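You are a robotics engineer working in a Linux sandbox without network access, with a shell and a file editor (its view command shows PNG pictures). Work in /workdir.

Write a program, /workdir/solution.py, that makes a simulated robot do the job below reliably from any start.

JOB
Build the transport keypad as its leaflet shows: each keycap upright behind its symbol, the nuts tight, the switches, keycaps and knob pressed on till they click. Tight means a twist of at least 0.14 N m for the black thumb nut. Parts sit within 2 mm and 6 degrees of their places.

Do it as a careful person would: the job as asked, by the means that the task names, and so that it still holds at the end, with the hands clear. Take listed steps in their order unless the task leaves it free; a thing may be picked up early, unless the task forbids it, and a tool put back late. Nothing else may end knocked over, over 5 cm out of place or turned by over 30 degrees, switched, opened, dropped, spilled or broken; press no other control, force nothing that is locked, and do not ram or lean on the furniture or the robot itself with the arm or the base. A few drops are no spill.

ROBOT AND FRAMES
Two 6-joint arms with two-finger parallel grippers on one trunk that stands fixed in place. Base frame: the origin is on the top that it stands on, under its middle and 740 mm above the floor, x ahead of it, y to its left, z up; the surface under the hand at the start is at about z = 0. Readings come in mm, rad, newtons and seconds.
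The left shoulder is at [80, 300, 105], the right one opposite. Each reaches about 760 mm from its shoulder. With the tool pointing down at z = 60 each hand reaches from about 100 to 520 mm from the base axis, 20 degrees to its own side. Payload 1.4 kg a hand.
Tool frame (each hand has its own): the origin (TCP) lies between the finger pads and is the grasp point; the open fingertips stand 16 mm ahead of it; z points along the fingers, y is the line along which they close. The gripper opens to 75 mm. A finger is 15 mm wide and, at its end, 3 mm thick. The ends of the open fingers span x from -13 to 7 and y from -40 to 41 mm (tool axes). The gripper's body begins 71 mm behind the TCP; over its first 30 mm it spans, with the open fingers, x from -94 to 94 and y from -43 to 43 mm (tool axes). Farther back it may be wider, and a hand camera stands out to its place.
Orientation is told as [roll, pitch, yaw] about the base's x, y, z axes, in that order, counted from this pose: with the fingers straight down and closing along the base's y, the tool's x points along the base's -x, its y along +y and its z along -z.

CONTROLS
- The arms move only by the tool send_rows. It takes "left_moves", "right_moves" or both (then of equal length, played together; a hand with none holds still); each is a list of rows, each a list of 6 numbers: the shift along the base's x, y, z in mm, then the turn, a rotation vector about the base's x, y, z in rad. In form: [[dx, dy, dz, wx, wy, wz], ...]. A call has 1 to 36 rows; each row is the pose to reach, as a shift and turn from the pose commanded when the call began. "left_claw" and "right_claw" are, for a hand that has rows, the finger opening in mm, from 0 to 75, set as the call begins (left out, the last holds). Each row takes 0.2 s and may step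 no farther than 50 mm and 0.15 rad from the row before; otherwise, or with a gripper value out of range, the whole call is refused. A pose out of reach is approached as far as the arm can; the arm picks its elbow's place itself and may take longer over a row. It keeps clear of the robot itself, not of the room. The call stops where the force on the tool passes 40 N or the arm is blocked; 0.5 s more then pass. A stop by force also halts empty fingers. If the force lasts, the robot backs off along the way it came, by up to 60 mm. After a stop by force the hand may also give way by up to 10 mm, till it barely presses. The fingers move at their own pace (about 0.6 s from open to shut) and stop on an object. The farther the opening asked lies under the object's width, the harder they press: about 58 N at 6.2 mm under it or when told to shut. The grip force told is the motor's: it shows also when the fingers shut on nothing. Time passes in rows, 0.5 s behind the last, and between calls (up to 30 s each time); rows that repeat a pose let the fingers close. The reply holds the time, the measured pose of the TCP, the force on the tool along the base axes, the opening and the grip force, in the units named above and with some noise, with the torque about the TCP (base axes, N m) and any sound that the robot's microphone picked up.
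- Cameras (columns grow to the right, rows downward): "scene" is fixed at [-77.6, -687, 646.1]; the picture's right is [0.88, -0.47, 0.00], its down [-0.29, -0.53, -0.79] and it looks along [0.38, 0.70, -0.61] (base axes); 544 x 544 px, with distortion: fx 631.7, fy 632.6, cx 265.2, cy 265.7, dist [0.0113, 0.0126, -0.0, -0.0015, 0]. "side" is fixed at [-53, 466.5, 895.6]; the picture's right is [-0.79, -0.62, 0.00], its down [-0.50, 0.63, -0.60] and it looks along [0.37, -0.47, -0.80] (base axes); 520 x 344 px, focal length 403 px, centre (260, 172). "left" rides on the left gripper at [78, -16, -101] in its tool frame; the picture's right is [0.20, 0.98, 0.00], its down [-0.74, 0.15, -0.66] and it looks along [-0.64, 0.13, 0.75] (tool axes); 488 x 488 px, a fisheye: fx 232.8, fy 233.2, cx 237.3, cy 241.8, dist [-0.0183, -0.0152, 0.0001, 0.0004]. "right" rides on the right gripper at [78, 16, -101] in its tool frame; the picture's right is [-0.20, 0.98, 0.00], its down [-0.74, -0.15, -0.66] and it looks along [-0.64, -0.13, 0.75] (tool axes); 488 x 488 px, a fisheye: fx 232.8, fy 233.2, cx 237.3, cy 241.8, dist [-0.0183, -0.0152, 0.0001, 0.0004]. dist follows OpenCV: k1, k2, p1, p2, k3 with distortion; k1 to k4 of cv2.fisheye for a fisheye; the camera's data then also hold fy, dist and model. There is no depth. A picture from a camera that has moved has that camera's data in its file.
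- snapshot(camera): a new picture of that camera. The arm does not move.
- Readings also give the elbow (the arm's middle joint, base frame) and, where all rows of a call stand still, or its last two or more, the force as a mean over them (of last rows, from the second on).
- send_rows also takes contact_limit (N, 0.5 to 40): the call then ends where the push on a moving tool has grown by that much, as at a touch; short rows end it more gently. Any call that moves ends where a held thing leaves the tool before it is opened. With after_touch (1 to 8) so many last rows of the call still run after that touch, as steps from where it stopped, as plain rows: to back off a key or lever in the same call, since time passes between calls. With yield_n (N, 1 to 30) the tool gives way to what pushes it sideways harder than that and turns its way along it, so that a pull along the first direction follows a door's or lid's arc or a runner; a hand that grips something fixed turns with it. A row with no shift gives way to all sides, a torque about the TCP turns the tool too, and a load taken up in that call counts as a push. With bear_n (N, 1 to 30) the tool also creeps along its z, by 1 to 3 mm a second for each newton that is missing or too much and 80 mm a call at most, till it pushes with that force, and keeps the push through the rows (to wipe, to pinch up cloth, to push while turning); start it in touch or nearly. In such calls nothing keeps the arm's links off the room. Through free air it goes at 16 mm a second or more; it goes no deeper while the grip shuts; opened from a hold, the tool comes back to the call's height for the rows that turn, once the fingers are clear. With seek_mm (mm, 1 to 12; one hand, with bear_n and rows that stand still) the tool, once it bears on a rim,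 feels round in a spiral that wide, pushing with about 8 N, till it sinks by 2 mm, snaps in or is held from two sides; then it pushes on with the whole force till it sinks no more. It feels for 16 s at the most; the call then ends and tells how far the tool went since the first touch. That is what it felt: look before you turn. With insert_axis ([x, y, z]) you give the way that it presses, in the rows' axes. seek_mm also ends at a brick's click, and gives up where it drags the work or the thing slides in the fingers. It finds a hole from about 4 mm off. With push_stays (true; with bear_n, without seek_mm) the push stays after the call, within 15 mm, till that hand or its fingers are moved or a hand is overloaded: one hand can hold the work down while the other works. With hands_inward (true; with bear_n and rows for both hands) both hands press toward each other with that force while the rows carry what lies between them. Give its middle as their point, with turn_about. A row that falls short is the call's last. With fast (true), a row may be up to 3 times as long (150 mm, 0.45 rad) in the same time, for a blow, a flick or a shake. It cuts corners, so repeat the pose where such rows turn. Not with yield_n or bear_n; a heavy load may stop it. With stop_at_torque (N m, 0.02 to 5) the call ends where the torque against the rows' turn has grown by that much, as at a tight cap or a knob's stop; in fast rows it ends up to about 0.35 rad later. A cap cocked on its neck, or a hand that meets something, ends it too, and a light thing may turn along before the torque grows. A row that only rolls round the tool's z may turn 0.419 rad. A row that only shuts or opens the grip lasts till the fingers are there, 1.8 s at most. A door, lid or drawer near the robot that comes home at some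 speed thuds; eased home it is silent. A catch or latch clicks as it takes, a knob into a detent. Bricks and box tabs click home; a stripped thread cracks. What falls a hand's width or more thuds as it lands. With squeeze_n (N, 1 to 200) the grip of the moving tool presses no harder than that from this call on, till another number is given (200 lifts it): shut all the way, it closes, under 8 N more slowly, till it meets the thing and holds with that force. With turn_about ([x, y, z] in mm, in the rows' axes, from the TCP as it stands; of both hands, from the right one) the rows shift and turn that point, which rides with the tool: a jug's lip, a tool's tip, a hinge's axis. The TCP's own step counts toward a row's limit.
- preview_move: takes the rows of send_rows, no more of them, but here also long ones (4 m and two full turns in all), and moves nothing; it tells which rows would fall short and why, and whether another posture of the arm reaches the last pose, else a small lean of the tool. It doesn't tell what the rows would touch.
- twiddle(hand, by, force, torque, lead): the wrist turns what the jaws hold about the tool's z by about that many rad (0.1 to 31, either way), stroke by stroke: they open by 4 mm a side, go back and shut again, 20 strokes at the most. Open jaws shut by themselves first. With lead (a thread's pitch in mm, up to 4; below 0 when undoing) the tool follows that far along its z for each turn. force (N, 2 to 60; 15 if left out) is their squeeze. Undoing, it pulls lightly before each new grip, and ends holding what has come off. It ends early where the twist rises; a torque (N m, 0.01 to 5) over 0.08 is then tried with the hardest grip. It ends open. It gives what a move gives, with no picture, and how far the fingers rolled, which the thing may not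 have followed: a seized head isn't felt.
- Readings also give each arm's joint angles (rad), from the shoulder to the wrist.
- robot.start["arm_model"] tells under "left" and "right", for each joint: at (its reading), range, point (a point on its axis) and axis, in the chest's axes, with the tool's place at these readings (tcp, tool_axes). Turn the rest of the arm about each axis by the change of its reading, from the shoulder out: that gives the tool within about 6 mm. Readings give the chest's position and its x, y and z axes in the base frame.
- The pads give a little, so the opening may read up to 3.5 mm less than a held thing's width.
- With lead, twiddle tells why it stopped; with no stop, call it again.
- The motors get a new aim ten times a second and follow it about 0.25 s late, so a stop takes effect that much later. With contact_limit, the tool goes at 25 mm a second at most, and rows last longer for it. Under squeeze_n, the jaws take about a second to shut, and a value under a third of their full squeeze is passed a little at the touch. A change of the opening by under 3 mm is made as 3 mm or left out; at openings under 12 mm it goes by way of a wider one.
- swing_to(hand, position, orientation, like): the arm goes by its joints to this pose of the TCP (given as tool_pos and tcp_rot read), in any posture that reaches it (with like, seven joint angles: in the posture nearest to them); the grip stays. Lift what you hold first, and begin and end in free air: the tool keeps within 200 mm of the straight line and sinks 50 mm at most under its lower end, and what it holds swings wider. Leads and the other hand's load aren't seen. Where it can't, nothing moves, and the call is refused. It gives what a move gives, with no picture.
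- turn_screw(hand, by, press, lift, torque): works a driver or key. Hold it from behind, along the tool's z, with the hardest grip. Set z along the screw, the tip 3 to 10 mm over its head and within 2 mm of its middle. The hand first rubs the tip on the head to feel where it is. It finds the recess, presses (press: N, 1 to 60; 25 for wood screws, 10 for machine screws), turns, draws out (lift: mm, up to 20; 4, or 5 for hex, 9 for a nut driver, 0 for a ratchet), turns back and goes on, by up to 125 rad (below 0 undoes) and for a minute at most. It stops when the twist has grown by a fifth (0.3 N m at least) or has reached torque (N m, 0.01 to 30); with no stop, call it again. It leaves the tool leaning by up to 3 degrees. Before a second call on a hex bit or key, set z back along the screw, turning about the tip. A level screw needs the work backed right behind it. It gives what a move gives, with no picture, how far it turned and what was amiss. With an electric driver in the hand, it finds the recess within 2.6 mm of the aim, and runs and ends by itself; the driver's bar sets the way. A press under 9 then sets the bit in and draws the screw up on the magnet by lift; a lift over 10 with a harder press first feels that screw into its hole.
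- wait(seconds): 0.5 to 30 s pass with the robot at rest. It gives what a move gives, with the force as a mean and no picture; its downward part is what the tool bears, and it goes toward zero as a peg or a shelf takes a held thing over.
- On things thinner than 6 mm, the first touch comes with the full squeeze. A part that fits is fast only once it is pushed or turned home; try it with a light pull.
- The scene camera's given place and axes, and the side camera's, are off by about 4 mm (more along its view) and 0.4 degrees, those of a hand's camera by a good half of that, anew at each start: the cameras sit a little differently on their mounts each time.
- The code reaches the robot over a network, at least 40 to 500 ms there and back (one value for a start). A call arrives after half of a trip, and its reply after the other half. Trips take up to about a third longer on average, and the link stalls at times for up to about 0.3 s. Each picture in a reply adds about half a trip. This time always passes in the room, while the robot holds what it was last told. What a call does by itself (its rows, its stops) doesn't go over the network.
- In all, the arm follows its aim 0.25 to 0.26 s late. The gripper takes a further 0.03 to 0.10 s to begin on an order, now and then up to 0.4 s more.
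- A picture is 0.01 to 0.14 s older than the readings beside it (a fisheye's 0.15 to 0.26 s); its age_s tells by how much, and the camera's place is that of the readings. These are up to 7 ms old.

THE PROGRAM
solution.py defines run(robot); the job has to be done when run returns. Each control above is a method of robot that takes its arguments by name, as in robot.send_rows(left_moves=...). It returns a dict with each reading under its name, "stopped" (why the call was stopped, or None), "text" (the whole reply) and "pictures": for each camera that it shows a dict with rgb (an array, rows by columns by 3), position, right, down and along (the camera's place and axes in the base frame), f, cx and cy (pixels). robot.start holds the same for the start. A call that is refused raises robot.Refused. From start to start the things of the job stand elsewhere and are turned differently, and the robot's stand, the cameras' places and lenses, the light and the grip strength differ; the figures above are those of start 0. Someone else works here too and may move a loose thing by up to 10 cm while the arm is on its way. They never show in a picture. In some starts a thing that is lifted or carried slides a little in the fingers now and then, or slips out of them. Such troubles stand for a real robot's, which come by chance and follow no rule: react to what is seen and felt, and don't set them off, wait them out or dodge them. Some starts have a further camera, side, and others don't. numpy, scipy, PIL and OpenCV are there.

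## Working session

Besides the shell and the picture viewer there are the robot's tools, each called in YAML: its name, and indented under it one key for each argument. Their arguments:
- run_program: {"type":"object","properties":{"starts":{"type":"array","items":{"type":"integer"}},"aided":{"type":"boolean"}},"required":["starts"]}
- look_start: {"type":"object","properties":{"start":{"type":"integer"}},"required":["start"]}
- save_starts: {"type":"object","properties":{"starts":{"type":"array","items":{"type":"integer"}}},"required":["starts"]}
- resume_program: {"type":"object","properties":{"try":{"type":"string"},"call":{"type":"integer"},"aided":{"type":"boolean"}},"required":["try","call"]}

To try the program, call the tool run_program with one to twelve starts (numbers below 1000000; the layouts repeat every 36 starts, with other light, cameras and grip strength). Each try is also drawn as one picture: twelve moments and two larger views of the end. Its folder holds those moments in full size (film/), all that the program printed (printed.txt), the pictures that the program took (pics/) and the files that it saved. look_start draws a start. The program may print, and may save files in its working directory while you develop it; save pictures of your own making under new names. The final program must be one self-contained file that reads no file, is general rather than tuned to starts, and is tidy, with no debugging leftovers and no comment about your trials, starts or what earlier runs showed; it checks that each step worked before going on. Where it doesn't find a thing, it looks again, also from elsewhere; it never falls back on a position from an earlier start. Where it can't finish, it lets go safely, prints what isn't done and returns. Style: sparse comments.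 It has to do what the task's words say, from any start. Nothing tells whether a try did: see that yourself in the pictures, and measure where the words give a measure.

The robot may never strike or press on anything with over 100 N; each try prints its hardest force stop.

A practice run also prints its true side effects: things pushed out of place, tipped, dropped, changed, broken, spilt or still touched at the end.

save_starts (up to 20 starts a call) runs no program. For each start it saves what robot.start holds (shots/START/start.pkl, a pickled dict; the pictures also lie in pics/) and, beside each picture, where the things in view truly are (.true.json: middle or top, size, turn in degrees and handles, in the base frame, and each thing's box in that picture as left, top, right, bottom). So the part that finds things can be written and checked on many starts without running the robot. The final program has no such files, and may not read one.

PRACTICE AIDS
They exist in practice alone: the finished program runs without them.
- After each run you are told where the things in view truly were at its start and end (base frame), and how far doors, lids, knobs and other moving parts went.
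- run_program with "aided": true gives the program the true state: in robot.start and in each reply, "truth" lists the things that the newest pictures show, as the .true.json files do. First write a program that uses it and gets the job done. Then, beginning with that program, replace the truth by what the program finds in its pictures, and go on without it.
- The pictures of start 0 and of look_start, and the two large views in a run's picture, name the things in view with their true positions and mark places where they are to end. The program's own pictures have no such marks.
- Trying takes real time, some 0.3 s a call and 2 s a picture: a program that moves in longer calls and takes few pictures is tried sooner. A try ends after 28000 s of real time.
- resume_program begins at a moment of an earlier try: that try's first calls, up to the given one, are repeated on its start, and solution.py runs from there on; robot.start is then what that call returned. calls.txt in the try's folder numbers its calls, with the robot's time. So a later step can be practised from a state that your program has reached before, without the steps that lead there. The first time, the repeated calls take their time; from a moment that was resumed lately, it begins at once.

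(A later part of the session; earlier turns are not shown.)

```bash
cd /workdir && cat src/d_parts.py src/e_map.py src/f_arm.py src/g_see.py
```

```text
# ---------------------------------------------------------------- the parts

BLACK, TABLE, WOOD = (32, 30, 28), (130, 122, 115), (190, 140, 80)
BRASS, INK, CHALK, RED = (140, 95, 25), (45, 40, 36), (230, 215, 195), (180, 48, 40)
TIP = 16.
KEYS = [-87 + 23 * i for i in range(7)]
STUDS, ENCODER = (-115, 115), 83
BASE_TOP, BOSS_TOP, STUD_TOP = 13, 20.4, 40
BOARD, SPACER, PLATE = 1.6, 3.5, 1.5


def arrow(back, tip, half=4.4):
    return np.array([(back, half), (back, -half), (tip, 0)])[::1 if tip > back else -1]


CAPS = {'grey': ((125, 117, 108), INK, [rect(1.8, 8.3, -3.6), arrow(4.4, -2.4, 4.2)]),
        'blue': ((48, 85, 145), CHALK, [arrow(5.3, 0.1), arrow(0, -5.3)]),
        'green': ((55, 132, 62), CHALK, [arrow(-3.6, 5.1)]),
        'white': ((215, 200, 180), INK, [rect(8, 8)]),
        'red': ((170, 45, 36), CHALK, [disc(9.1)]),
        'yellow': ((200, 150, 35), INK, [arrow(-5.3, -0.1), arrow(0, 5.3)]),
        'purple': ((108, 48, 122), CHALK, [rect(3.1, 8.5, -2.4), rect(3.1, 8.5, 2.4)])}


def fingers(width, grow=0.):
    """The gripper in tool axes; grown, it only hides what lies behind it."""
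    colour = HIDDEN if grow else (45, 40, 36)
    shape = [prism(HIDDEN, rect(110, 200, -41), -120, -66, weight=0)]
    for side in (1, -1):
        rings = []
        for x0, x1, y0, y1, z in ((-5.3, 6.6, -0.35, 2.35, 14.1), (-28.3, 6.7, 0.3, 6.9, -12.4), (-62, 7.2, 3, 24.6, -56.4)):
            o = rect(x1 - x0 + 2 * grow, y1 - y0 + 2 * grow, (x0 + x1) / 2, (y0 + y1 + width) / 2)
            rings.append((o if side > 0 else (o * (1, -1))[::-1], z + grow))
        shape += [Solid(colour, rings[1], rings[0]), Solid(colour, rings[2], rings[1])]
    return shape


def base_shape():
    wide, narrow = rect(260.5, 74, cut=1.6), rect(257.3, 70.8, cut=1.6)
    shape = [Solid((40, 62, 95), (narrow, 3), (wide, 4.6), (wide, 11.4), (narrow, BASE_TOP))]
    shape += [prism(BLACK, rect(8, 36, x), BASE_TOP, 20) for x in (-60, 0, 60)]
    for x in STUDS:
        shape += [prism(BRASS, disc(18, x), BASE_TOP, BOSS_TOP, side=(25, 22, 12), crease=True),
                  Solid(ANY, (disc(4.4, x, n=8), BOSS_TOP), (disc(4.4, x, n=8), 39), (disc(2.8, x, n=8), STUD_TOP), weight=0.3)]
    return shape + [decal(cap[0], rect(16, 8.6, x, -30.2), BASE_TOP) for x, cap in zip(KEYS, CAPS.values())]


def board_shape():
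    shape = [prism((40, 90, 50), rect(256, 50), -BOARD, 0)]
    shape += [prism(BRASS, disc(6.5, x, y, 8), 0, SPACER, side=(22, 24, 10), crease=True)
              for x in (-115, -52.5, 16.5, 115) for y in (-14, 14)]
    shape += [decal(ANY, disc(6, x, n=12), 0) for x in STUDS] + [decal((25, 35, 28), disc(3.2, x, n=8), 0) for x in KEYS]
    return shape + [prism((120, 115, 110), rect(12, 12, ENCODER), 0, 2.8, side=(20, 30, 20), crease=True),
                    prism(ANY, disc(6, ENCODER, n=8), 2.8, 17, weight=0.3)]


def plate_shape():
    holes = [rect(14, 14, x) for x in KEYS] + [disc(5.5, x, n=12) for x in STUDS] + [disc(8, ENCODER, n=12)]
    return [prism((150, 150, 150), rect(256, 50), -PLATE, 0)] + [decal((55, 52, 35), hole, 0) for hole in holes]


def tray_shape(rails):
    return [prism(WOOD, rect(300, 260), 0, 8)] + [prism(WOOD, rect(138, 8, 74, y), 8, 18, crease=True, weight=0.3) for y in rails]


def nut_shape():
    return [prism(BLACK, disc(15), 0, 4), prism(BLACK, disc(21.4), 4, 13), decal((8, 8, 8), disc(5.4, n=8), 13)]


def switch_shape():
    return [prism(BLACK, rect(14, 14), 0, 5), prism(BLACK, rect(15.8, 15.8), 5, 5.6),
            Solid((205, 200, 190), (rect(15.5, 15.5), 5.6), (rect(13.8, 13.8), 10), crease=True),
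            prism(RED, rect(6.1, 6.1), 10, 11), prism(RED, rect(4, 1.2), 11, 14.6), prism(RED, rect(1.2, 4), 11, 14.6)]


def cap_shape(colour, ink, symbol):
    return [Solid(colour, (rect(18, 18, cut=0.5), 0), (rect(14.8, 14.8, cut=0.5), 10), crease=True)] + [decal(ink, o, 10) for o in symbol]


def knob_shape():
    return [prism((175, 165, 155), disc(29.5, n=24), 0, 18, side=ANY, crease=True)]


# ---------------------------------------------------------------- what is known

class Belief:
    """One Kalman filter over the arms' errors and the poses of all things."""

    def __init__(self):
        self.P, self.members = np.zeros((0, 0)), []

    def join(self, member, size):
        n = len(self.P)
        self.P = np.pad(self.P, (0, size))
        self.members.append(member)
        return slice(n, n + size)

    def reset(self, slot, spread):
        self.P[slot], self.P[:, slot] = 0, 0
        self.loosen(slot, spread)

    def loosen(self, slot, spread):
        self.P[slot, slot] += covariance(spread)

    def update(self, H, info, pull):
        PH = self.P @ H.T
        K = PH @ np.linalg.inv(np.eye(len(H)) + info @ H @ PH)
        self.P -= K @ info @ PH.T
        self.P = (self.P + self.P.T) / 2
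        change = K @ pull
        for member in self.members:
            member.shift(change[member.slot])


def covariance(spread):
    spread = np.asarray(spread, float)
    return np.diag(spread ** 2) if spread.ndim == 1 else spread


class Thing:
    """A body whose pose T is kept relative to its parent: the table, a hand or another thing."""

    def __init__(self, belief, kind, shape):
        self.belief, self.kind, self.shape = belief, kind, shape
        self.parent, self.T, self.slot = None, None, belief.join(self, 6)

    def put(self, T, spread, parent=None):
        self.T, self.parent = T, parent
        self.belief.reset(self.slot, spread)

    def shift(self, change):
        if self.T is not None:
            self.T = self.T @ twist(change)

    @property
    def pose(self):
        return self.parent.pose @ self.T if self.parent else self.T

    def jacobian(self):
        J = carry(self.T) @ self.parent.jacobian() if self.parent else np.zeros((6, len(self.belief.P)))
        J[:, self.slot] += np.eye(6)
        return J


class Hand:
    """Where a hand and its camera truly are, given the readings.

    The errors are: foot pose, joint offsets, backlash, sag, a local remainder and the camera's mount."""

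    SPREAD = np.array([[2, 2, 3, .02, .02, .001], [.03] * 6, [.003] * 6, [.012] * 6,
                       [.3, .3, .3, .003, .003, .003], [2, 2, 3, .006, .006, .006]])

    def __init__(self, belief, name, start):
        self.belief, self.name, self.slot = belief, name, belief.join(self, 36)
        belief.reset(self.slot, self.SPREAD.ravel())
        self.errors, self.play = np.zeros((6, 6)), np.zeros(6)
        self.read = self.reading(start)
        self.q, self.width = inverse(name, self.read), start[name + '_width']
        self.mount = se3((inv(self.read) @ Picture(start['pictures'][name]).T)[:3, :3], (78, 16 if name == 'right' else -16, -101))

    def reading(self, reply):
        return se3(Rotation.from_euler('xyz', reply[self.name + '_tcp_rot']).as_matrix() @ DOWN, reply[self.name + '_tool_pos'])

    def shift(self, change):
        self.errors += change.reshape(6, 6)

    def follow(self, read):
        """Take a new reading: the backlash follows the joints and the local remainder fades."""
        q = inverse(self.name, read)
        self.play = np.clip(self.play + (q - self.q) / 0.003, -1, 1)
        fresh = 1 - np.exp(-abs(q - self.q).max() / 0.15)
        keep, P = np.sqrt(1 - fresh), self.belief.P
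        local = slice(self.slot.start + 24, self.slot.start + 30)
        self.errors[4] *= keep
        P[local] *= keep
        P[:, local] *= keep
        self.belief.loosen(self.slot, (self.SPREAD * np.array([[.01], [.01], [.01], [.01], [1], [0]])).ravel() * np.sqrt(fresh))
        self.read, self.q = read, q

    def chain(self, q):
        foot = at(*FEET[self.name]) @ twist(self.errors[0])
        frames = forward(foot, q)
        load = (frames[5][:3, 3] + frames[6][:3, 3]) / 2
        moment = np.array([np.cross(load - F[:3, 3], (0, 0, -1)) @ F[:3, a] / 300 for F, a in zip(frames, AXES)])
        frames = forward(foot, q + self.errors[1] + self.errors[2] * self.play + self.errors[3] * moment)
        return foot, frames, moment, frames[6] @ twist(self.errors[4])

    @property
    def pose(self):
        return self.chain(self.q)[-1]

    @property
    def lens(self):
        return self.mount @ twist(self.errors[5])

    def jacobian(self):
        foot, frames, moment, T = self.chain(self.q)
        joints = np.stack([carry(inv(F) @ T)[:, 3 + a] for F, a in zip(frames, AXES)], 1)
        J = np.zeros((6, len(self.belief.P)))
        J[:, self.slot][:, :30] = np.hstack([carry(inv(foot) @ T), joints, joints * self.play, joints * moment, np.eye(6)])
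        return J

    def camera_jacobian(self):
        J = carry(self.lens) @ self.jacobian()
        J[:, self.slot][:, 30:] += np.eye(6)
        return J

    def as_read(self, goal):
        """The reading at which the hand is truly at goal."""
        read = goal
        for _ in range(3):
            read = read @ inv(self.chain(inverse(self.name, read))[-1]) @ goal
        return read


# ---------------------------------------------------------------- moving an arm

def stance(hand, T):
    """A tool pose as swing, reach and height of the wrist, and the wrist's three angles."""
    C, q = apply(T, WRIST) - FEET[hand], inverse(hand, T)
    return np.array([q[0], np.hypot(C[0], C[1]), C[2], q[1] + q[2] + q[3] - np.pi, q[4], q[5]])


def from_stance(hand, s):
    R = rz(s[0]) @ ry(s[3]) @ rx(s[4]) @ rz(s[5]) @ DOWN
    return se3(R, FEET[hand] + rz(s[0]) @ (s[1], 0, s[2]) - R @ WRIST)


def room(hand, T):
    """How far the joints are from their limits at this pose, in rad."""
    q = inverse(hand, T)
    return min((q - LOW).min(), (HIGH - q).min())


def drawn_in(hand, s):
    """The pose of a stance, drawn toward the arm's foot as far as its reach requires."""
    s = s.copy()
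    for _ in range(100):
        T = from_stance(hand, s)
        q = inverse(hand, T)
        if q[3] < HIGH[3] and q[2] > LOW[2]:
            break
        s[1] -= 2
    return T


def sweep(hand, start, end, step=32.):
    """Poses that lead round the arm's foot from start to end."""
    a, b = stance(hand, start), stance(hand, end)
    fine = [drawn_in(hand, a + (b - a) * t) for t in np.linspace(0, 1, 9)]
    moves = np.array([untwist(inv(A) @ B) for A, B in zip(fine, fine[1:])])
    n = int(8 * max(norm(moves[:, :3]).max() / step, norm(moves[:, 3:]).max() / 0.13) + 0.999)
    marks = np.r_[(np.arange(n) + 0.5) / n, 1] if n > 1 else [1]
    return [drawn_in(hand, a + (b - a) * t) for t in marks]


class Arm(Hand):
    def __init__(self, robot, belief, name):
        super().__init__(belief, name, robot.start)
        self.robot, self.aim, self.reply = robot, self.read, robot.start

    def take(self, reply):
        self.reply, self.width = reply, reply[self.name + '_width']
        self.follow(self.reading(reply))
        return reply

    def send(self, path, claw=None, **options):
        """Run poses given as readings. The robot counts from its own aim, which is tracked here."""
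        if claw is not None:
            options[self.name + '_claw'] = float(claw)
        for k in range(0, len(path), 36):
            part = path[k:k + 36]
            rows = [np.r_[T[:3, 3] - self.aim[:3, 3], rotvec(T[:3, :3] @ self.aim[:3, :3].T)].tolist() for T in part]
            reply = self.take(self.robot.send_rows(**{self.name + '_moves': rows}, **options))
            if reply['stopped'] or 'out of reach' in reply['text']:
                self.aim = self.read
                return False
            self.aim = part[-1]
        return True

    def press(self, *goals, step=32., hold=1, **options):
        """Go through true poses; the last may lie beyond what the tool touches."""
        path = [self.aim]
        for goal in goals:
            path += sweep(self.name, path[-1], self.as_read(goal), step)
        return self.send(path[1:] + path[-1:] * hold, **options)

    def move(self, *goals, **options):
        """Go through true poses in free air, learning how far the arm rests off its aim."""
        done = self.press(*goals, **options)
        self.aim = self.aim @ twist(0.5 * untwist(inv(self.aim) @ self.read))
        return done

    def steer(self, goal, gain=(0.9, 0.9, 0.9), **options):
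        """A step to goal that makes up for where the arm rests. No gain in height keeps up a push."""
        lag = rotvec(self.read[:3, :3] @ self.aim[:3, :3].T)
        self.aim = se3(turn(0.7 * lag) @ self.aim[:3, :3], self.aim[:3, 3] + (self.read - self.aim)[:3, 3] * gain)
        return self.press(goal, **{'hold': 0, **options})

    def miss(self, goal, span=0.):
        """How far the tool is off goal: across, at up to span from it, and in height."""
        d = (self.pose - goal)[:3, 3]
        return norm(d[:2]) + span * abs(rotvec(self.pose[:3, :3] @ goal[:3, :3].T)[2]), d[2]

    def settle(self, goal, across=0.5, height=1., span=0., tries=6):
        for _ in range(tries):
            miss = self.miss(goal, span)
            if miss[0] < across and abs(miss[1]) < height:
                break
            self.steer(goal)

    def stay(self, rows=2, **options):
        return self.send([self.aim] * rows, **options)

    def picture(self):
        return Picture(self.robot.snapshot(camera=self.name)['pictures'][self.name])


# ---------------------------------------------------------------- measuring

FLOOR = (.12, .12, .12, .002, .002, .002)


class View:
    """One picture of a hand's camera, against which things are measured."""

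    def __init__(self, arm, things, pic=None):
        self.arm, self.things, self.pic = arm, things, pic or arm.picture()

    @property
    def camera(self):
        return self.arm.pose @ self.arm.lens

    def scene(self, *without):
        to_camera = inv(self.camera)
        return [(fingers(self.arm.width, 1.2), inv(self.arm.lens))] + [
            (t.shape, to_camera @ t.pose) for t in self.things if t.T is not None and t not in without]

    def accept(self, H, fit):
        blunt = np.linalg.inv(np.eye(6) + fit.info @ covariance(FLOOR))
        self.arm.belief.update(H, blunt @ fit.info, blunt @ fit.pull)

    def fit_fingers(self):
        Z, P = inv(self.arm.lens), self.arm.belief.P
        H = np.zeros((6, len(P)))
        H[:, self.arm.slot][:, 30:] = -carry(Z)
        fit = Fit(self.pic, fingers(self.arm.width), Z, H @ P @ H.T + covariance(FLOOR), ground=(150, 130, 100), reach=(8, 4, 2))
        if fit.score > 0.5:
            self.accept(H, fit)
        return fit

    def fit(self, thing):
        Z = inv(self.camera) @ thing.pose
        H = thing.jacobian() - carry(Z) @ self.arm.camera_jacobian()
        S = H @ self.arm.belief.P @ H.T + covariance(FLOOR)
        others, (sx, sy) = self.scene(thing), np.sqrt(np.diag(S)[:2])
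        fit = Fit(self.pic, thing.shape, Z, S, others, TABLE, (6, 3, 2) if max(sx, sy) > 1 else (4, 2, 2))
        if max(sx, sy) < 3.5 and fit.score > 0.55:
            return H, fit
        fits = [Fit(self.pic, thing.shape, Z, S + covariance((2, 2, 0, 0, 0, 0)), others, TABLE, (10, 6, 3, 2), Z @ at(i * max(sx, 3), j * max(sy, 3)))
                for i in (-1, 0, 1) for j in (-1, 0, 1)]
        return H, max(fits + [fit], key=lambda f: f.count)

    def see(self, thing, least=0.5):
        H, fit = self.fit(thing)
        good = fit.score > least and fit.count > 12
        if good:
            self.accept(H, fit)
        return good
```

```bash
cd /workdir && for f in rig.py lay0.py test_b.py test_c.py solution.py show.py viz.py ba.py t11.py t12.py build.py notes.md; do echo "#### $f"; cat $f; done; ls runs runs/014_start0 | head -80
```

```text
#### rig.py
# development harness: logging, overlays, checkpoints
import sys,os,pickle,time;sys.path.insert(0,'/workdir')
import lib
from lib import *
from viz import draw,D6
np.set_printoptions(precision=2,suppress=True,linewidth=220)
class Tap:
    def __init__(s,robot): s.r=robot;s.start=robot.start;s.n=0;s.Refused=robot.Refused;s.log=[('start',{},robot.start)];s.f=open('out.txt','w');s.t=0
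    def __getattr__(s,k):
        def call(**kw):
            r=getattr(s.r,k)(**kw);s.n+=1;s.log.append((k,kw,r));s.t=r.get('time',s.t);return r
        return call
    def say(s,*a): print('[%d t%.0f]'%(s.n,s.t),*a,file=s.f,flush=True)
TAP=None
def say(*a): TAP.say(*a)
def extra(r): return [l for l in r['text'].split('\n') if not l.startswith(('left_','right_','time','chest','right joints','left joints'))]
def tap(robot):
    global TAP
    TAP=Tap(robot);os.makedirs('ov',exist_ok=True)
    take=Arm.take
    def take2(s,r):
        take(s,r);P=s.pose;k,kw,_=TAP.log[-1]
        o={a:b for a,b in kw.items() if 'moves' not in a};n=len(kw.get(s.name+'_moves',[]))
        say(s.name[0],k[:4],n,o or '',P[:3,3],'yaw%.1f tilt%.1f'%(yaw_of(P@se3(DOWN,(0,0,0)))/DEG,tilt_of(P)/DEG),'F',np.array(r.get(s.name+'_mean force',r[s.name+'_force'])),'Tz',r[s.name+'_ft_torque'][2],'w',s.width,r[s.name+'_grip_force'],*extra(r));return r
    Arm.take=take2
    fit=View.fit
    def fit2(s,th):
        t0=time.process_time();H,f=fit(s,th);Z=inv(s.camera)@th.pose
        say('  fit',th.kind,'%.2f %d'%(f.score,f.count),untwist(inv(Z)@f.T)*D6,'sd',np.sqrt(np.diag(H@s.arm.belief.P@H.T))[:3],'%.2fs'%(time.process_time()-t0))
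        if not hasattr(s,'drawn'): s.drawn=[];VIEWS.append(s);s.n=TAP.n;s.state=dict(q=s.arm.q.copy(),play=s.arm.play.copy(),width=s.arm.width,name=s.arm.name,lens=s.arm.lens,C=s.camera)
        s.drawn.append((th.kind,f.T,f.score,f.count));s.all=[(t.kind,inv(s.camera)@t.pose) for t in s.things if t.T is not None]
        return H,f
    View.fit=fit2
    return TAP
VIEWS=[]
def finish():
    pickle.dump([dict(n=v.n,pic=dict(v.pic.__dict__,rgb=v.pic.rgb.astype(np.uint8),ids=None),drawn=v.drawn,all=v.all,**v.state) for v in VIEWS],open('views.pkl','wb'))
    pickle.dump([(k,kw,{a:b for a,b in r.items() if a!='pictures' or k=='start'}) for k,kw,r in TAP.log],open('calls.pkl','wb'))
def save(name,state):
    arms=[m for m in state['belief'].members if isinstance(m,Arm)]
    for a in arms: a.robot=None
    pickle.dump(state,open(name+'.pkl','wb'));say('CHECKPOINT',name)
    for a in arms: a.robot=TAP
def load(path):
    st=pickle.load(open(path,'rb'))
    for a in st['belief'].members:
        if isinstance(a,Arm): a.robot=TAP
    return st
def down(x,y,z,yaw=0.): return se3(rz(yaw)@DOWN,(x,y,z))
def up(T,d): return at(z=d)@T
#### lay0.py
from rig import *
START=int(os.getcwd().split('start')[-1]) if 'start' in os.getcwd() else 0
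def setup(robot):
    b=Belief();L,R=Arm(robot,b,'left'),Arm(robot,b,'right');th=[]
    def mk(kind,shape,T,sp): t=Thing(b,kind,shape);t.put(T,sp);th.append(t);return t
    flat=(3,3,.1,.001,.001,.03)
    base=mk('base',base_shape(),at(314,-1,0,154*DEG),flat)
    tray=mk('tray',tray_shape(()),at(335,-285,0,-4*DEG),flat)
    rack=mk('rack',tray_shape((-65,65)),at(341,267,0,0),flat)
    plate=mk('plate',plate_shape(),at(379,267,19.5,-90*DEG),(3,3,.2,.002,.002,.03))
    board=mk('board',board_shape(),se3(rz(162*DEG)@ry(-5*DEG),(488,269,13)),(4,4,4,.05,.05,.03))
    flat=(1,1,.1,.001,.001,.03)
    nuts=[mk('nut',nut_shape(),at(x,y,8),flat) for x,y in((437,-205),(436,-249))]
    sw=[mk('switch',switch_shape(),at(x,y,8,a*DEG),flat) for x,y,a in((291,351,0),(291,295,0),(291,239,0),(291,183,0),(231,323,0),(242,282,-15),(231,211,0))]
    caps=[mk(k,cap_shape(*CAPS[k]),at(x,y,8,a*DEG),flat if i<4 else (3,3,.1,.001,.001,.03)) for i,(k,(x,y,a)) in enumerate(zip(CAPS,((252,-225,-94),(320,-257,-94),(252,-343,-21),(312,-369,-94),(343,-199,-34),(248,-280,-94),(316,-313,-94))))]
    knob=mk('knob',knob_shape(),at(407,-349,8),(3,3,.1,.001,.001,.03))
    for a in(L,R): say('fingers',View(a,th,Picture(robot.start['pictures'][a.name])).fit_fingers().score)
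    return dict(belief=b,L=L,R=R,th=th)
#### test_b.py
import sys; sys.path.insert(0,'/workdir')
from rig import *
START=int(os.getcwd().split('start')[-1]) if 'start' in os.getcwd() else 0
def run(robot):
  robot=tap(robot);say(os.getcwd())
  try:
    b=Belief();L,R=Arm(robot,b,'left'),Arm(robot,b,'right');th=[]
    def mk(kind,shape,T,sp): t=Thing(b,kind,shape);t.put(T,sp);th.append(t);return t
    flat=(3,3,.1,.001,.001,.03)
    base=mk('base',base_shape(),at(314,-1,0,154*DEG),flat)
    tray=mk('tray',tray_shape(()),at(335,-285,0,-4*DEG),flat)
    rack=mk('rack',tray_shape((-65,65)),at(341,267,0,0),flat)
    plate=mk('plate',plate_shape(),at(379,267,19.5,-90*DEG),(3,3,.2,.002,.002,.03))
    board=mk('board',board_shape(),se3(rz(162*DEG)@ry(-5*DEG),(488,269,13)),(4,4,4,.05,.05,.03))
    nuts=[mk('nut',nut_shape(),at(x,y,8),flat) for x,y in((437,-205),(436,-249))]
    sw=[mk('switch',switch_shape(),at(x,y,8,a*DEG),flat) for x,y,a in((291,351,0),(291,295,0),(291,239,0),(291,183,0),(231,323,0),(242,282,-15),(231,211,0))]
    caps=[mk(k,cap_shape(*CAPS[k]),at(x,y,8,a*DEG),flat) for k,(x,y,a) in zip(CAPS,((252,-225,-94),(320,-257,-94),(252,-343,-21),(312,-369,-94),(343,-199,-34),(248,-280,-94),(316,-313,-94)))]
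    knob=mk('knob',knob_shape(),at(406,-350,8),flat)
    ST=dict(belief=b,L=L,R=R,th=th)
    for a in(L,R): say('fingers',View(a,th,Picture(robot.start['pictures'][a.name])).fit_fingers().score)
    def look(a,*ts):
        v=View(a,th);return [v.see(t) for t in ts]
    for T in (down(400,290,100),down(450,280,70),down(400,260,70,1.4),down(330,250,90,-.6)):
        L.move(T,hold=2);look(L,plate,board)
    look(L,*sw)
    for T in (down(330,60,90,-.6),down(290,-10,70,-2.)):
        L.move(T,hold=2);look(L,base)
    L.move(down(300,300,120))
    for T,ts in ((down(350,-280,120),[tray,*caps,*nuts]),(down(330,-60,110,.3),[base]),(down(290,40,70,1.5),[base]),(down(330,0,60,-.45),[base])):
        R.move(T,hold=2);look(R,*ts)
    G=lambda x,y,z,yaw: base.pose@down(x,y,z,yaw)
    R.move(G(0,0,13+TIP+25,np.pi),claw=55,hold=2);look(R,base)
    R.move(G(0,0,13+TIP+2,np.pi),step=10);R.settle(G(0,0,13+TIP+1,np.pi),1,1)
    R.stay(5,claw=0)
    base.put(inv(R.pose)@base.pose,(1,1,1,.02,.02,.03),R)
    goal=at(265,-10,0,180*DEG)
    R.move(up(R.pose,25),up(goal,25)@inv(base.T),step=15,hold=2)
    R.press(up(goal,-3)@inv(base.T),step=5,hold=2)
    P=base.pose;R.stay(4,claw=55);base.put(at(P[0,3],P[1,3],0,yaw_of(P)),flat)
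    R.move(up(R.pose,50),hold=2);look(R,base);say('base',untwist(base.pose)*D6)
    R.move(down(300,-300,120))
    def lower(arm,part,seat,entry,end,span=0,across=.5):
        G=lambda z:base.pose@at(z=z)@seat@inv(part.T)
        arm.settle(G(entry+3),across,1.5,span)
        z=arm.miss(G(0))[1]
        while True:
            z-=2.5 if z>entry-5 else 5
            arm.steer(G(z),(.9,.9,0));off=untwist(inv(base.pose@seat)@part.pose)*D6;say('   off',off,'aim z %.1f'%z)
            if off[2]-z>9 or z<end-6: return off[2]<end+2
    for part,seat,below in((board,at(z=BOSS_TOP+BOARD),BOARD+3),(plate,at(z=BOSS_TOP+BOARD+SPACER+PLATE),PLATE+2.5)):
        g=down(10 if part is board else 0,0,-below+TIP,np.pi)
        L.move(up(L.pose,20),down(300,300,90),up(part.pose@g,30),claw=68,hold=2);look(L,part)
        L.move(up(part.pose@g,1),step=10,hold=2);L.settle(part.pose@g,1.5,1)
        L.stay(6,claw=0,squeeze_n=30)
        part.put(inv(L.pose)@part.pose,(1,2,1,.04,.04,.03),L)
        L.move(up(L.pose,45),down(330,200,75),base.pose@at(0,-35,34)@seat@inv(part.T),hold=2);look(L,part,base)
        entry=STUD_TOP+1.6-seat[2,3]
        for k in range(4):
            L.move(base.pose@at(0,0,entry+6)@seat@inv(part.T),hold=2);look(L,part,base)
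            if lower(L,part,seat,entry,0,115,.8): break
        else: return
        L.steer(L.pose);L.stay(4,claw=64);part.put(seat,(.5,.5,.5,.005,.005,.005),base)
        L.move(up(L.pose,40),hold=2);look(L,base,part);say('on base',untwist(part.T)*D6)
    L.move(down(300,300,100))
    save('c1',ST)
    nut=nuts[0];g=down(0,0,5+TIP)
    R.move(up(nut.pose@g,25),claw=40,hold=2);look(R,nut,nuts[1],knob)
    R.move(up(nut.pose@g,1),step=10);R.settle(nut.pose@g,.7,.7);look(R,nut)
    R.stay(6,claw=0,squeeze_n=20)
    T=inv(R.pose)@nut.pose;T[1,3]=0;nut.put(T,(.7,.2,.5,.01,.01,.001),R);look(R,nut)
    a0,a1=np.pi+2.2,np.pi-.6
    seat=at(-115,0,27,a0)
    R.move(up(R.pose,45),base.pose@at(z=23)@seat@inv(nut.T),hold=2);look(R,nut,base,plate)
    lower(R,nut,seat,13,0)
    look(R,nut,base,plate)
    save('c2',ST)
    h=(inv(base.pose)@R.pose)[2,3]
    G=lambda a,z:base.pose@down(-115,0,z,a)
    for k in range(8):
        R.steer(G(a0,h-4),hold=0)
        for a in np.linspace(a0,a1,3)[1:]:
            R.press(G(a,h-4),stop_at_torque=.2)
        P=inv(base.pose)@R.pose;say('stroke',k,P[:3,3]-(-115,0,TIP+5))
        R.steer(R.pose);R.stay(3,claw=34)
        if k==0: nut.put(at(-115,0,P[2,3]-TIP-5),(.3,.3,2,.005,.005,.001),base)
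        b.loosen(nut.slot,(0,0,1,0,0,0));b.loosen(base.slot,(1,1,0,0,0,.01))
        h=nut.T[2,3]+TIP+5
        R.move(G(a0,h));look(R,base,plate,nut);say('nut',nut.T[:3,3],'base',untwist(base.pose)*D6);h=nut.T[2,3]+TIP+5
        R.settle(G(a0,h),.7,1);R.stay(5,claw=0,squeeze_n=20)
    R.stay(3,claw=34);R.move(up(R.pose,40))
  finally: finish()
#### test_c.py
import sys; sys.path.insert(0,'/workdir')
from rig import *
START=int(os.getcwd().split('start')[-1]) if 'start' in os.getcwd() else 0
def run(robot):
  robot=tap(robot);say(os.getcwd())
  try:
    ST=load(f'/workdir/runs/011_start{START}/'+('c2' if START==0 else 'c1')+'.pkl')
    b,L,R,th=ST['belief'],ST['L'],ST['R'],ST['th']
    base,tray,rack,plate,board=th[:5];nuts=th[5:7];sw=th[7:14];caps=th[14:21];knob=th[21]
    def look(a,*ts):
        v=View(a,th);return [v.see(t) for t in ts]
    def lower(arm,part,seat,entry,end,span=0,across=.5):
        G=lambda z:base.pose@at(z=z)@seat@inv(part.T)
        arm.settle(G(entry+3),across,1.5,span)
        z=arm.miss(G(0))[1]
        while True:
            z-=2.5
            arm.steer(G(z),(.9,.9,0));off=untwist(inv(base.pose@seat)@part.pose)*D6;say('   off',off,'aim z %.1f'%z)
            if off[2]-z>9 or z<end-6: return z
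    if START==0:
        nut=nuts[0];a0,a1=np.pi+2.45,np.pi-1.05
        G=lambda a,z:base.pose@down(-115,0,z+TIP+5,a)
        def roll(a,b_,z,n): return [R.as_read(G(x,z)) for x in np.linspace(a,b_,n+1)[1:]]
        R.press(G(np.pi-.6,31))
        nut.put(at(-115,0,32.5),(.1,.1,2,.005,.005,.001),base);h=32.5;a=np.pi-.6
        for k in range(19):
            R.steer(R.pose);R.send([R.aim]*3+roll(a,a0,h,9)+roll(a0,a0,h,1),claw=31,fast=True)
            if k%2==0:
                b.loosen(nut.slot,(0,0,1,0,0,0));b.loosen(base.slot,(1,1,0,0,0,.01));look(R,base,plate,nut);say('nut',nut.T[:3,3],'base',untwist(base.pose)*D6)
            R.settle(G(a0,h),1.5,1.5,tries=2)
            R.stay(4,claw=0,squeeze_n=12 if k<16 else 20)
            for x,y in((a0,a0-1.2),(a0-1.2,a1)):
                ok=R.send(roll(x,y,h-2,5 if x==a0 else 9),fast=True,stop_at_torque=.2)
                if not ok: break
            a=yaw_of(inv(base.pose)@R.pose@se3(DOWN,(0,0,0)));a=np.pi+wrap(a-np.pi)
            P=inv(base.pose)@R.pose;say('stroke',k,P[:3,3]-(-115,0,TIP+5),'turned %.2f'%(a0-a));h=max(27,h-.8*(a0-a)/6.28)
        R.stay(3,claw=34);R.move(up(R.pose,40))
    else:
        def fit_on(arm,part,g,seat,entry,claw,*see):
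            arm.move(up(arm.pose,30),up(part.pose@g,25),claw=claw,hold=2);look(arm,part)
            arm.move(up(part.pose@g,1),step=10);arm.settle(part.pose@g,.7,.7);look(arm,part)
            arm.stay(6,claw=0,squeeze_n=40)
            T=inv(arm.pose)@part.pose;say('in hand',untwist(g@T)*D6);T=se3(inv(g)[:3,:3],(T[0,3],0,T[2,3]));part.put(T,(.6,.6,.5,.01,.01,.01),arm)
            arm.move(up(arm.pose,45),base.pose@at(z=entry+8)@seat@inv(part.T),hold=2);look(arm,part,base,plate,*see)
            say('in hand',untwist(g@part.T)*D6)
            z=lower(arm,part,seat,entry,0);look(arm,part)
            while z>-50:
                z-=5;arm.steer(base.pose@at(z=z)@seat@inv(part.T),(0,0,0));say('   off',untwist(inv(base.pose@seat)@part.pose)*D6,'aim z %.1f'%z)
                if 'click' in arm.reply['text']: break
            arm.press(base.pose@at(z=-2)@seat@inv(part.T));say('   off',untwist(inv(base.pose@seat)@part.pose)*D6)
            arm.steer(arm.pose);arm.stay(3,claw=claw);part.put(seat,(1,1,3,.02,.02,.05),base)
            arm.move(up(arm.pose,25),hold=2);look(arm,base,plate,part);say('on base',part.kind,untwist(inv(seat)@part.T)*D6)
        for i in range(3):
            fit_on(L,sw[i],down(0,0,TIP+(6,7,5.5)[i]),at(KEYS[2+i],0,22,np.pi),5,30)
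        L.move(up(L.pose,30),down(300,300,100))
        save('c3',ST)
        for i in range(2):
            fit_on(R,caps[2+i],down(0,0,TIP+2.5,(0,np.pi/2)[i]),at(KEYS[2+i],0,33,np.pi-(0,np.pi/2)[i]),4,32,sw[i])
        knob.T=at(*knob.T[:3,3])
        fit_on(R,knob,down(0,0,TIP+5),at(ENCODER,0,29,np.pi+1),10,44,board)
        R.move(up(R.pose,30))
    save('end',ST)
  finally: finish()
#### solution.py
import sys; sys.path.insert(0,'/workdir')
from lay0 import *
def run(robot):
  robot=tap(robot)
  try:
    ST=setup(robot);b,L,R,th=ST['belief'],ST['L'],ST['R'],ST['th']
    base,tray,rack,plate,board=th[:5];nuts=th[5:7];sw=th[7:14];caps=th[14:21];knob=th[21]
    def look(a,*ts):
        v=View(a,th);return [v.see(t) for t in ts]
    var=START//36
    for T in (down(400,290,100),down(290,290,70),down(260,300,55,1.4),down(250,270,55,-1.2),down(280,220,50,.3)):
        L.move(T,hold=2);look(L,rack,plate,*sw)
    for T in (down(350,-280,120),down(300,-300,60),down(300,-330,50,1.3),down(300,-270,50,-1.3),down(420,-230,55,-.5),down(430,-230,50,1.2),down(405,-340,55,.8),down(405,-340,55,-1.)):
        R.move(T,hold=2);look(R,tray,*caps,*nuts,knob)
    for cap,z,sq in ((caps[3],2.5,(5,10,15,25,40,5)[var]),(caps[6],1,(5,10,15,25,40,58)[var]),(caps[1],4.5,(5,10,15,25,40,58)[var])):
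        g=down(0,0,TIP+z,np.pi/2)
        R.move(up(R.pose,25),up(cap.pose@g,25),claw=32,hold=2);look(R,cap)
        R.move(up(cap.pose@g,1),step=10);R.settle(cap.pose@g,.7,.7);look(R,cap)
        R.stay(6,claw=0,squeeze_n=sq);View(R,th).fit(cap)
        if R.width>10:
            for s in (20,30,45,58):
                if s>sq: R.stay(4,claw=0,squeeze_n=s)
        R.move(up(R.pose,12));View(R,th).fit(cap);R.move(cap.pose@g);R.stay(3,claw=32)
    R.move(up(R.pose,30))
  finally: finish()
#### show.py
# show.py RUN[:START] n1 n2 ... : overlays of the fits in the views taken at those calls
from viz import *
import sys,glob
def shape_of(kind):
    if kind in CAPS: return cap_shape(*CAPS[kind])
    return tray_shape((-65,65) if kind=='rack' else ()) if kind in('rack','tray') else getattr(lib,kind+'_shape')()
def run_dir(run):
    a=str(run).split(':')
    return sorted(glob.glob(f'/workdir/runs/{int(a[0]):03d}_'+('start'+a[1] if a[1:] else '*')))[0]
def load_views(run):
    V=pickle.load(open(run_dir(run)+'/views.pkl','rb'))
    for v in V:
        p=Picture.__new__(Picture);p.__dict__.update(v['pic']);p.rgb=p.rgb.astype(np.float32);v['pic']=p
    return V
if __name__=='__main__':
    a=sys.argv[1:];s=2;box=(0,488,0,400);cols=2;plain=False
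    while a[0][0]=='-':
        o=a.pop(0)
        if o=='-z': s=4;box=(160,320,130,290);cols=3
        if o=='-s': s=1.3;cols=3
        if o=='-p': plain=True
    V={v['n']:v for v in load_views(a[0])};ims=[]
    for n in a[1:]:
        v=V[int(n)];kinds=[d[0] for d in v['drawn']]
        ims.append(draw(v['pic'],[] if plain else [(shape_of(d[0]),d[1]) for d in v['drawn']],s,box,[(fingers(v['width'],1.2),inv(v['lens']))]+[(shape_of(k),T) for k,T in v['all'] if k not in kinds]))
    mont(ims,'/workdir/v/a.png',min(cols,len(ims)),labels=a[1:])
#### viz.py
from ld import *
import lib
from lib import *
def draw(pic,items,s=3,box=None,others=()):
    im=cv2.resize(np.clip(pic.rgb[...,::-1],0,255).astype(np.uint8),None,fx=s,fy=s,interpolation=cv2.INTER_CUBIC)
    U=[]
    for n,(shape,T) in enumerate(items):
        try: P=contour(pic,shape,T,list(others)+[x for m,x in enumerate(items) if m!=n],step=1.5)[0]
        except Exception as e: continue
        uv=(pic.pixel(apply(T,P))+0.5)*s-0.5;U.append(uv)
        for u in uv: cv2.circle(im,(int(u[0]*8),int(u[1]*8)),5,[(0,255,255),(255,0,255),(255,255,0),(0,0,255)][n%4],-1,cv2.LINE_AA,3)
    if box is None and U and len(np.vstack(U)):
        U=np.vstack(U);a=np.maximum(U.min(0)-8*s,0).astype(int);b=(U.max(0)+8*s).astype(int)
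        return im[a[1]:b[1],a[0]:b[0]]
    if box is None: return im
    return im[int(box[2]*s):int(box[3]*s),int(box[0]*s):int(box[1]*s)]
D6=np.array([1,1,1,1/DEG,1/DEG,1/DEG])
#### ba.py
from viz import *
def pts(shape,ids):
    out=np.zeros((len(ids),3))
    for n in np.unique(ids[:,0]).astype(int):
        m=ids[:,0]==n;k=ids[m,1].astype(int);s=shape[n]
        out[m]=s.A[k]+(s.B[k]-s.A[k])*ids[m,2:3]
    return out
def bundle(make,par,free,views,iters=5,reach=(2,2),sig=3.,verbose=True):
    """views: dicts pic,T,T0,slack,others,ground,arg"""
    p0=dict(par)
    for it in range(iters):
        H=np.eye(len(free))/sig**2;g=np.array([(p0[k]-par[k])/sig**2 for k in free]);cache={};rs=[]
        for v in views:
            a=v.get('arg')
            if a not in cache: cache[a]=[make(par,a)]+[make({**par,k:par[k]+0.02},a) for k in free]
            sh=cache[a]
            f=Fit(v['pic'],sh[0],v.get('T0',v['T']),v['slack'],v.get('others',()),v.get('ground',ANY),reach,start=v['T']);v['T']=f.T;v['fit']=f
            if f.count<5: continue
            P,n,goal,trust,miss,ids=f.detail;pic=v['pic']
            F=lambda T,P:(pic.pixel(apply(T,P))*n).sum(1)
            b=F(f.T,P);r=goal-b
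            Jp=np.stack([(F(f.T@twist(e*1e-4),P)-b)/1e-4 for e in np.eye(6)],1)
            Jg=np.stack([(F(f.T,pts(s,ids))-b)/0.02 for s in sh[1:]],1)
            k=trust/(1+(r/0.7)**2)**2/0.6**2
            A=Jp.T@(Jp*k[:,None])+np.diag(1/np.array(v['slack'])**2);B=Jp.T@(Jg*k[:,None])
            H+=Jg.T@(Jg*k[:,None])-B.T@np.linalg.solve(A,B);g+=Jg.T@(k*r)-(0 if 'T0' in v else B.T@np.linalg.solve(A,Jp.T@(k*r)))
            rs.append(f.score)
        d=np.linalg.solve(H,g)
        for k,x in zip(free,d): par[k]+=x
        if verbose: print(it,'score %.3f'%np.mean(rs),'step %.2f'%abs(d).max())
    sd=np.sqrt(np.diag(np.linalg.inv(H)))
    print(', '.join('%s=%.2f(%.2f)'%(k,par[k],s) for k,s in zip(free,sd)))
    return par
#### t11.py
from ba import *
o5,o6=pickle.load(open('t9.pkl','rb'))
def views(os,things,make,par,ground,slack=(3,3,.25,.002,.002,.15),minc=15):
    V=[]
    for o in os:
        for arg,T in things:
            Z=inv(o['C'])@T;oth=[(fingers(o['width'],1.5),o['G'])]
            if Z[2,3]<0 or not o['pic'].inside(o['pic'].pixel(Z[:3,3]),10): continue
            f=Fit(o['pic'],make(par,arg),Z,slack,oth,ground,(8,4,2))
            if f.score>0.35 and f.count>minc: V.append(dict(pic=o['pic'],T=f.T,T0=Z,slack=slack,others=oth,ground=ground,arg=arg,C=o['C']))
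    print(len(V),'views');return V
CC=[(125,115,105),(45,85,145),(60,135,65),(225,205,180),(175,50,40),(205,155,40),(110,50,125)]
def tri(a,b,h): return np.array([(a,h),(a,-h),(b,0)] if b>a else [(a,-h),(a,h),(b,0)])
def cap(p,i):
    h=p['h'];z=lambda o:h+p['sl']*o[:,1]/7.5
    top=rect(p['tw'],p['td'],0,p['ty'],.5)
    s=[Solid(CC[i],(rect(p['w'],p['d'],cut=.5),0),(top,z(top)),crease=True)]
    sym=[[rect(p['gw'],2*p['gh'],p['gx']),tri(p['ga'],p['gb'],p['gh'])],[tri(p['ya'],p['yb'],p['yh']),tri(p['yc'],p['yd'],p['yh'])],[tri(p['pa'],p['pb'],p['ph'])],[rect(p['sq'],p['sq'])],[disc(p['ci'])],
      [tri(-p['ya'],-p['yb'],p['yh']),tri(-p['yc'],-p['yd'],p['yh'])],[rect(p['bw'],p['bh'],p['bx']),rect(p['bw'],p['bh'],-p['bx'])]][i]
    for o in sym:
        o=o+(0,p['sy']);c=(45,40,36) if i in(0,3,5) else (235,215,190)
        s.append(Solid(c,(o,z(o)),(o,z(o)+.03),side=c))
    return s
pc=dict(h=10,sl=0,tw=15,td=15,ty=0,w=18,d=18,sy=0,gw=1.8,gh=3.7,gx=-3.8,ga=4,gb=-2.8,ya=5,yb=0,yc=0,yd=-5,yh=3.5,pa=-3.5,pb=4.3,ph=4,sq=7.5,ci=9,bw=2.7,bh=8,bx=2.3)
caps=[(0,at(252,-225,8,-94*DEG)),(1,at(320,-257,8,-94*DEG)),(2,at(252,-343,8,-21*DEG)),(3,at(312,-369,8,-94*DEG)),(4,at(341,-200,8,45*DEG)),(5,at(249,-281,8,-94*DEG)),(6,at(316,-313,8,-94*DEG))]
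def switch(p,a=None):
    return [prism(BLACK,rect(p['bw'],p['bw']),0,p['bh']),prism(BLACK,rect(p['fw'],p['fw']),p['bh'],p['fh']),Solid((205,205,195),(rect(p['w0'],p['w0']),p['fh']),(rect(p['w1'],p['w1']),p['wh']),crease=True),
       prism((185,50,40),rect(p['rw'],p['rw']),p['wh'],p['rh']),prism((185,50,40),rect(4,1.2),p['rh'],p['sh']),prism((185,50,40),rect(1.2,4),p['rh'],p['sh'])]
ps=dict(bw=13.8,bh=5,fw=15.6,fh=6,w0=15,w1=13,wh=11,rw=6.5,rh=11.5,sh=15)
sws=[(None,at(x,y,8,a*DEG)) for x,y,a in((287,449,0),(288,393,0),(289,338,0),(290,282,0),(215,431,-28),(227,379,17),(232,310,0))]
def nut(p,a=None): return [prism(BLACK,disc(p['cd']),0,p['ch']),prism(BLACK,disc(p['d']),p['ch'],p['h']),decal((8,8,8),disc(p['hd'],n=8),p['h'])]
pn=dict(cd=14,ch=4,d=22,h=13,hd=5)
def knob(p,a=None): return [prism((190,175,165),disc(p['d'],n=24),0,p['h'],side=(150,108,58),crease=True)]
pk=dict(d=28,h=16)
def tray(p,a):
    s=[prism(WOOD,rect(p['L'],p['W']),0,8)]
    if a: s+=[prism(WOOD,rect(p['rl'],p['rw'],p['rx'],sg*p['ry']),8,18,crease=True) for sg in(1,-1)]
    return s
pt=dict(L=300,W=260,rl=140,rw=8,rx=76,ry=65)
if __name__=='__main__':
    out=[]
    def show(V,make,par,n):
        V=sorted(V,key=lambda v:-v['fit'].count)
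        for v in V[::max(len(V)//n,1)][:n]: 
            im=draw(v['pic'],[(make(par,v['arg']),v['T'])],7,others=v['others']);out.append(im[:380,:380])
    V=views(o5[21:29],caps,cap,pc,WOOD);bundle(cap,pc,list(pc),V,6,verbose=False);show(V,cap,pc,10)
    print(np.array([np.r_[v['arg'],untwist(v['C']@v['T'])*D6,v['fit'].score] for v in sorted(V,key=lambda v:v['arg'])]))
    V=views(o6[:21],sws,switch,ps,(175,145,90));bundle(switch,ps,list(ps),V,6,verbose=False);show(V,switch,ps,5)
    V=views(o5[21:29],[(None,at(437,-205,8)),(None,at(436,-249,8))],nut,pn,WOOD);bundle(nut,pn,list(pn),V,6,verbose=False);show(V,nut,pn,2)
    V=views(o5[21:34],[(None,at(406,-351,8))],knob,pk,WOOD);bundle(knob,pk,list(pk),V,6,verbose=False);show(V,knob,pk,3)
    print(np.array([untwist(v['C']@v['T'])*D6 for v in V]))
    mont(out,'v/a.png',5)
    V=views(o5[21:34],[(0,at(335,-285,0,-4*DEG))],tray,pt,TABLE,(5,5,.25,.002,.002,.03));bundle(tray,pt,['L','W'],V,4,verbose=False)
    V=views(o6[:21],[(1,at(337,367,0,1*DEG))],tray,pt,(140,140,140),(5,5,.25,.002,.002,.03));bundle(tray,pt,list(pt),V,4,verbose=False)
#### t12.py
import json,glob,numpy as np,cv2,pickle
from mont import mont
def truth(i):
    seen={}
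    for f in sorted(glob.glob(f'shots/{i}/pics/*.true.json')):
        for t in json.load(open(f))['things']: seen[(t['name'],tuple(t['centre']))]=t
    return list(seen.values())
if __name__=='__main__':
  ims=[]
  for i in range(36):
    T=truth(i);g=lambda n:[t for t in T if n in t['name']]
    f=lambda t:'%4d %4d %4d y%4d t%2d z%d-%d'%(*t['centre'],t['yaw'],t['tilt'],*t['foot_top_z'])
    print(i,'base',f(g('base')[0])[:21],'| board',f(g('board')[0]) if g('board') else None,'| plate',f(g('plate')[0]) if g('plate') else None,len(T),[(t['name'],t['tilt'],t['foot_top_z']) for t in T if t['size'][0]<40 and (t['tilt'] or t['foot_top_z'][0]!=8)],set(t['name'] for t in T if not any(k in t['name'] for k in('base','board','plate','switch','nut','grey','blue','green','white'))) or '')
    im=np.full((260,440,3),255,np.uint8);P=lambda x,y:(int(220-y/3),int(230-x/3))
    for y in(300,-300): cv2.circle(im,P(60,y),10,(0,0,0),1);cv2.circle(im,P(60,y),int(455/3),(200,200,200),1)
    cv2.circle(im,P(0,0),17,(0,0,0),1)
    for t in T:
        a=np.radians(t['yaw']);R=np.array([[np.cos(a),-np.sin(a)],[np.sin(a),np.cos(a)]]);s=np.array(t['size'][:2])/2
        pts=[P(*(R@(s*k)+t['centre'][:2])) for k in((1,1),(-1,1),(-1,-1),(1,-1))]
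        c=(200,0,0) if 'base' in t['name'] else (0,150,0) if 'board' in t['name'] else (0,0,200) if 'switch'==t['name'][-6:] else (0,0,0) if 'nut' in t['name'] else (120,120,120)
        cv2.polylines(im,[np.array(pts)],True,c,1)
        if s[0]>50: cv2.circle(im,P(*(R@(83,0)+t['centre'][:2])),3,c,-1)
    cv2.putText(im,str(i),(3,250),0,0.6,(0,0,0),1);cv2.rectangle(im,(0,0),(439,259),(0,0,0),1);ims.append(im)
  mont(ims,'v/a.png',5,0.9)
#### build.py
import glob,sys
src=''.join(open(f).read() for f in sorted(glob.glob('/workdir/src/*.py')))
open('/workdir/lib.py','w').write(src)
#### notes.md
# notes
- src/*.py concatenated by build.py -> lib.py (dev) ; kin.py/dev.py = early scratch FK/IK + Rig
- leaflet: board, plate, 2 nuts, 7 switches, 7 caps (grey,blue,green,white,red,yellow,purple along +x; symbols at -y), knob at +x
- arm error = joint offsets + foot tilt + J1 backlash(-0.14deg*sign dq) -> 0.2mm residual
runs:
002_start1
004_start0
005_start0
006_start14
007_start0
008_start0
009_start0
010_start0
010_start14
011_start0
011_start36
011_start72
012_start0
013_start36
014_start0
014_start108
014_start144
014_start180
014_start36
014_start72

runs/014_start0:
calls.pkl
calls.txt
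film
film.png
out.txt
ov
pics
printed.txt
solution.py
views.pkl
```

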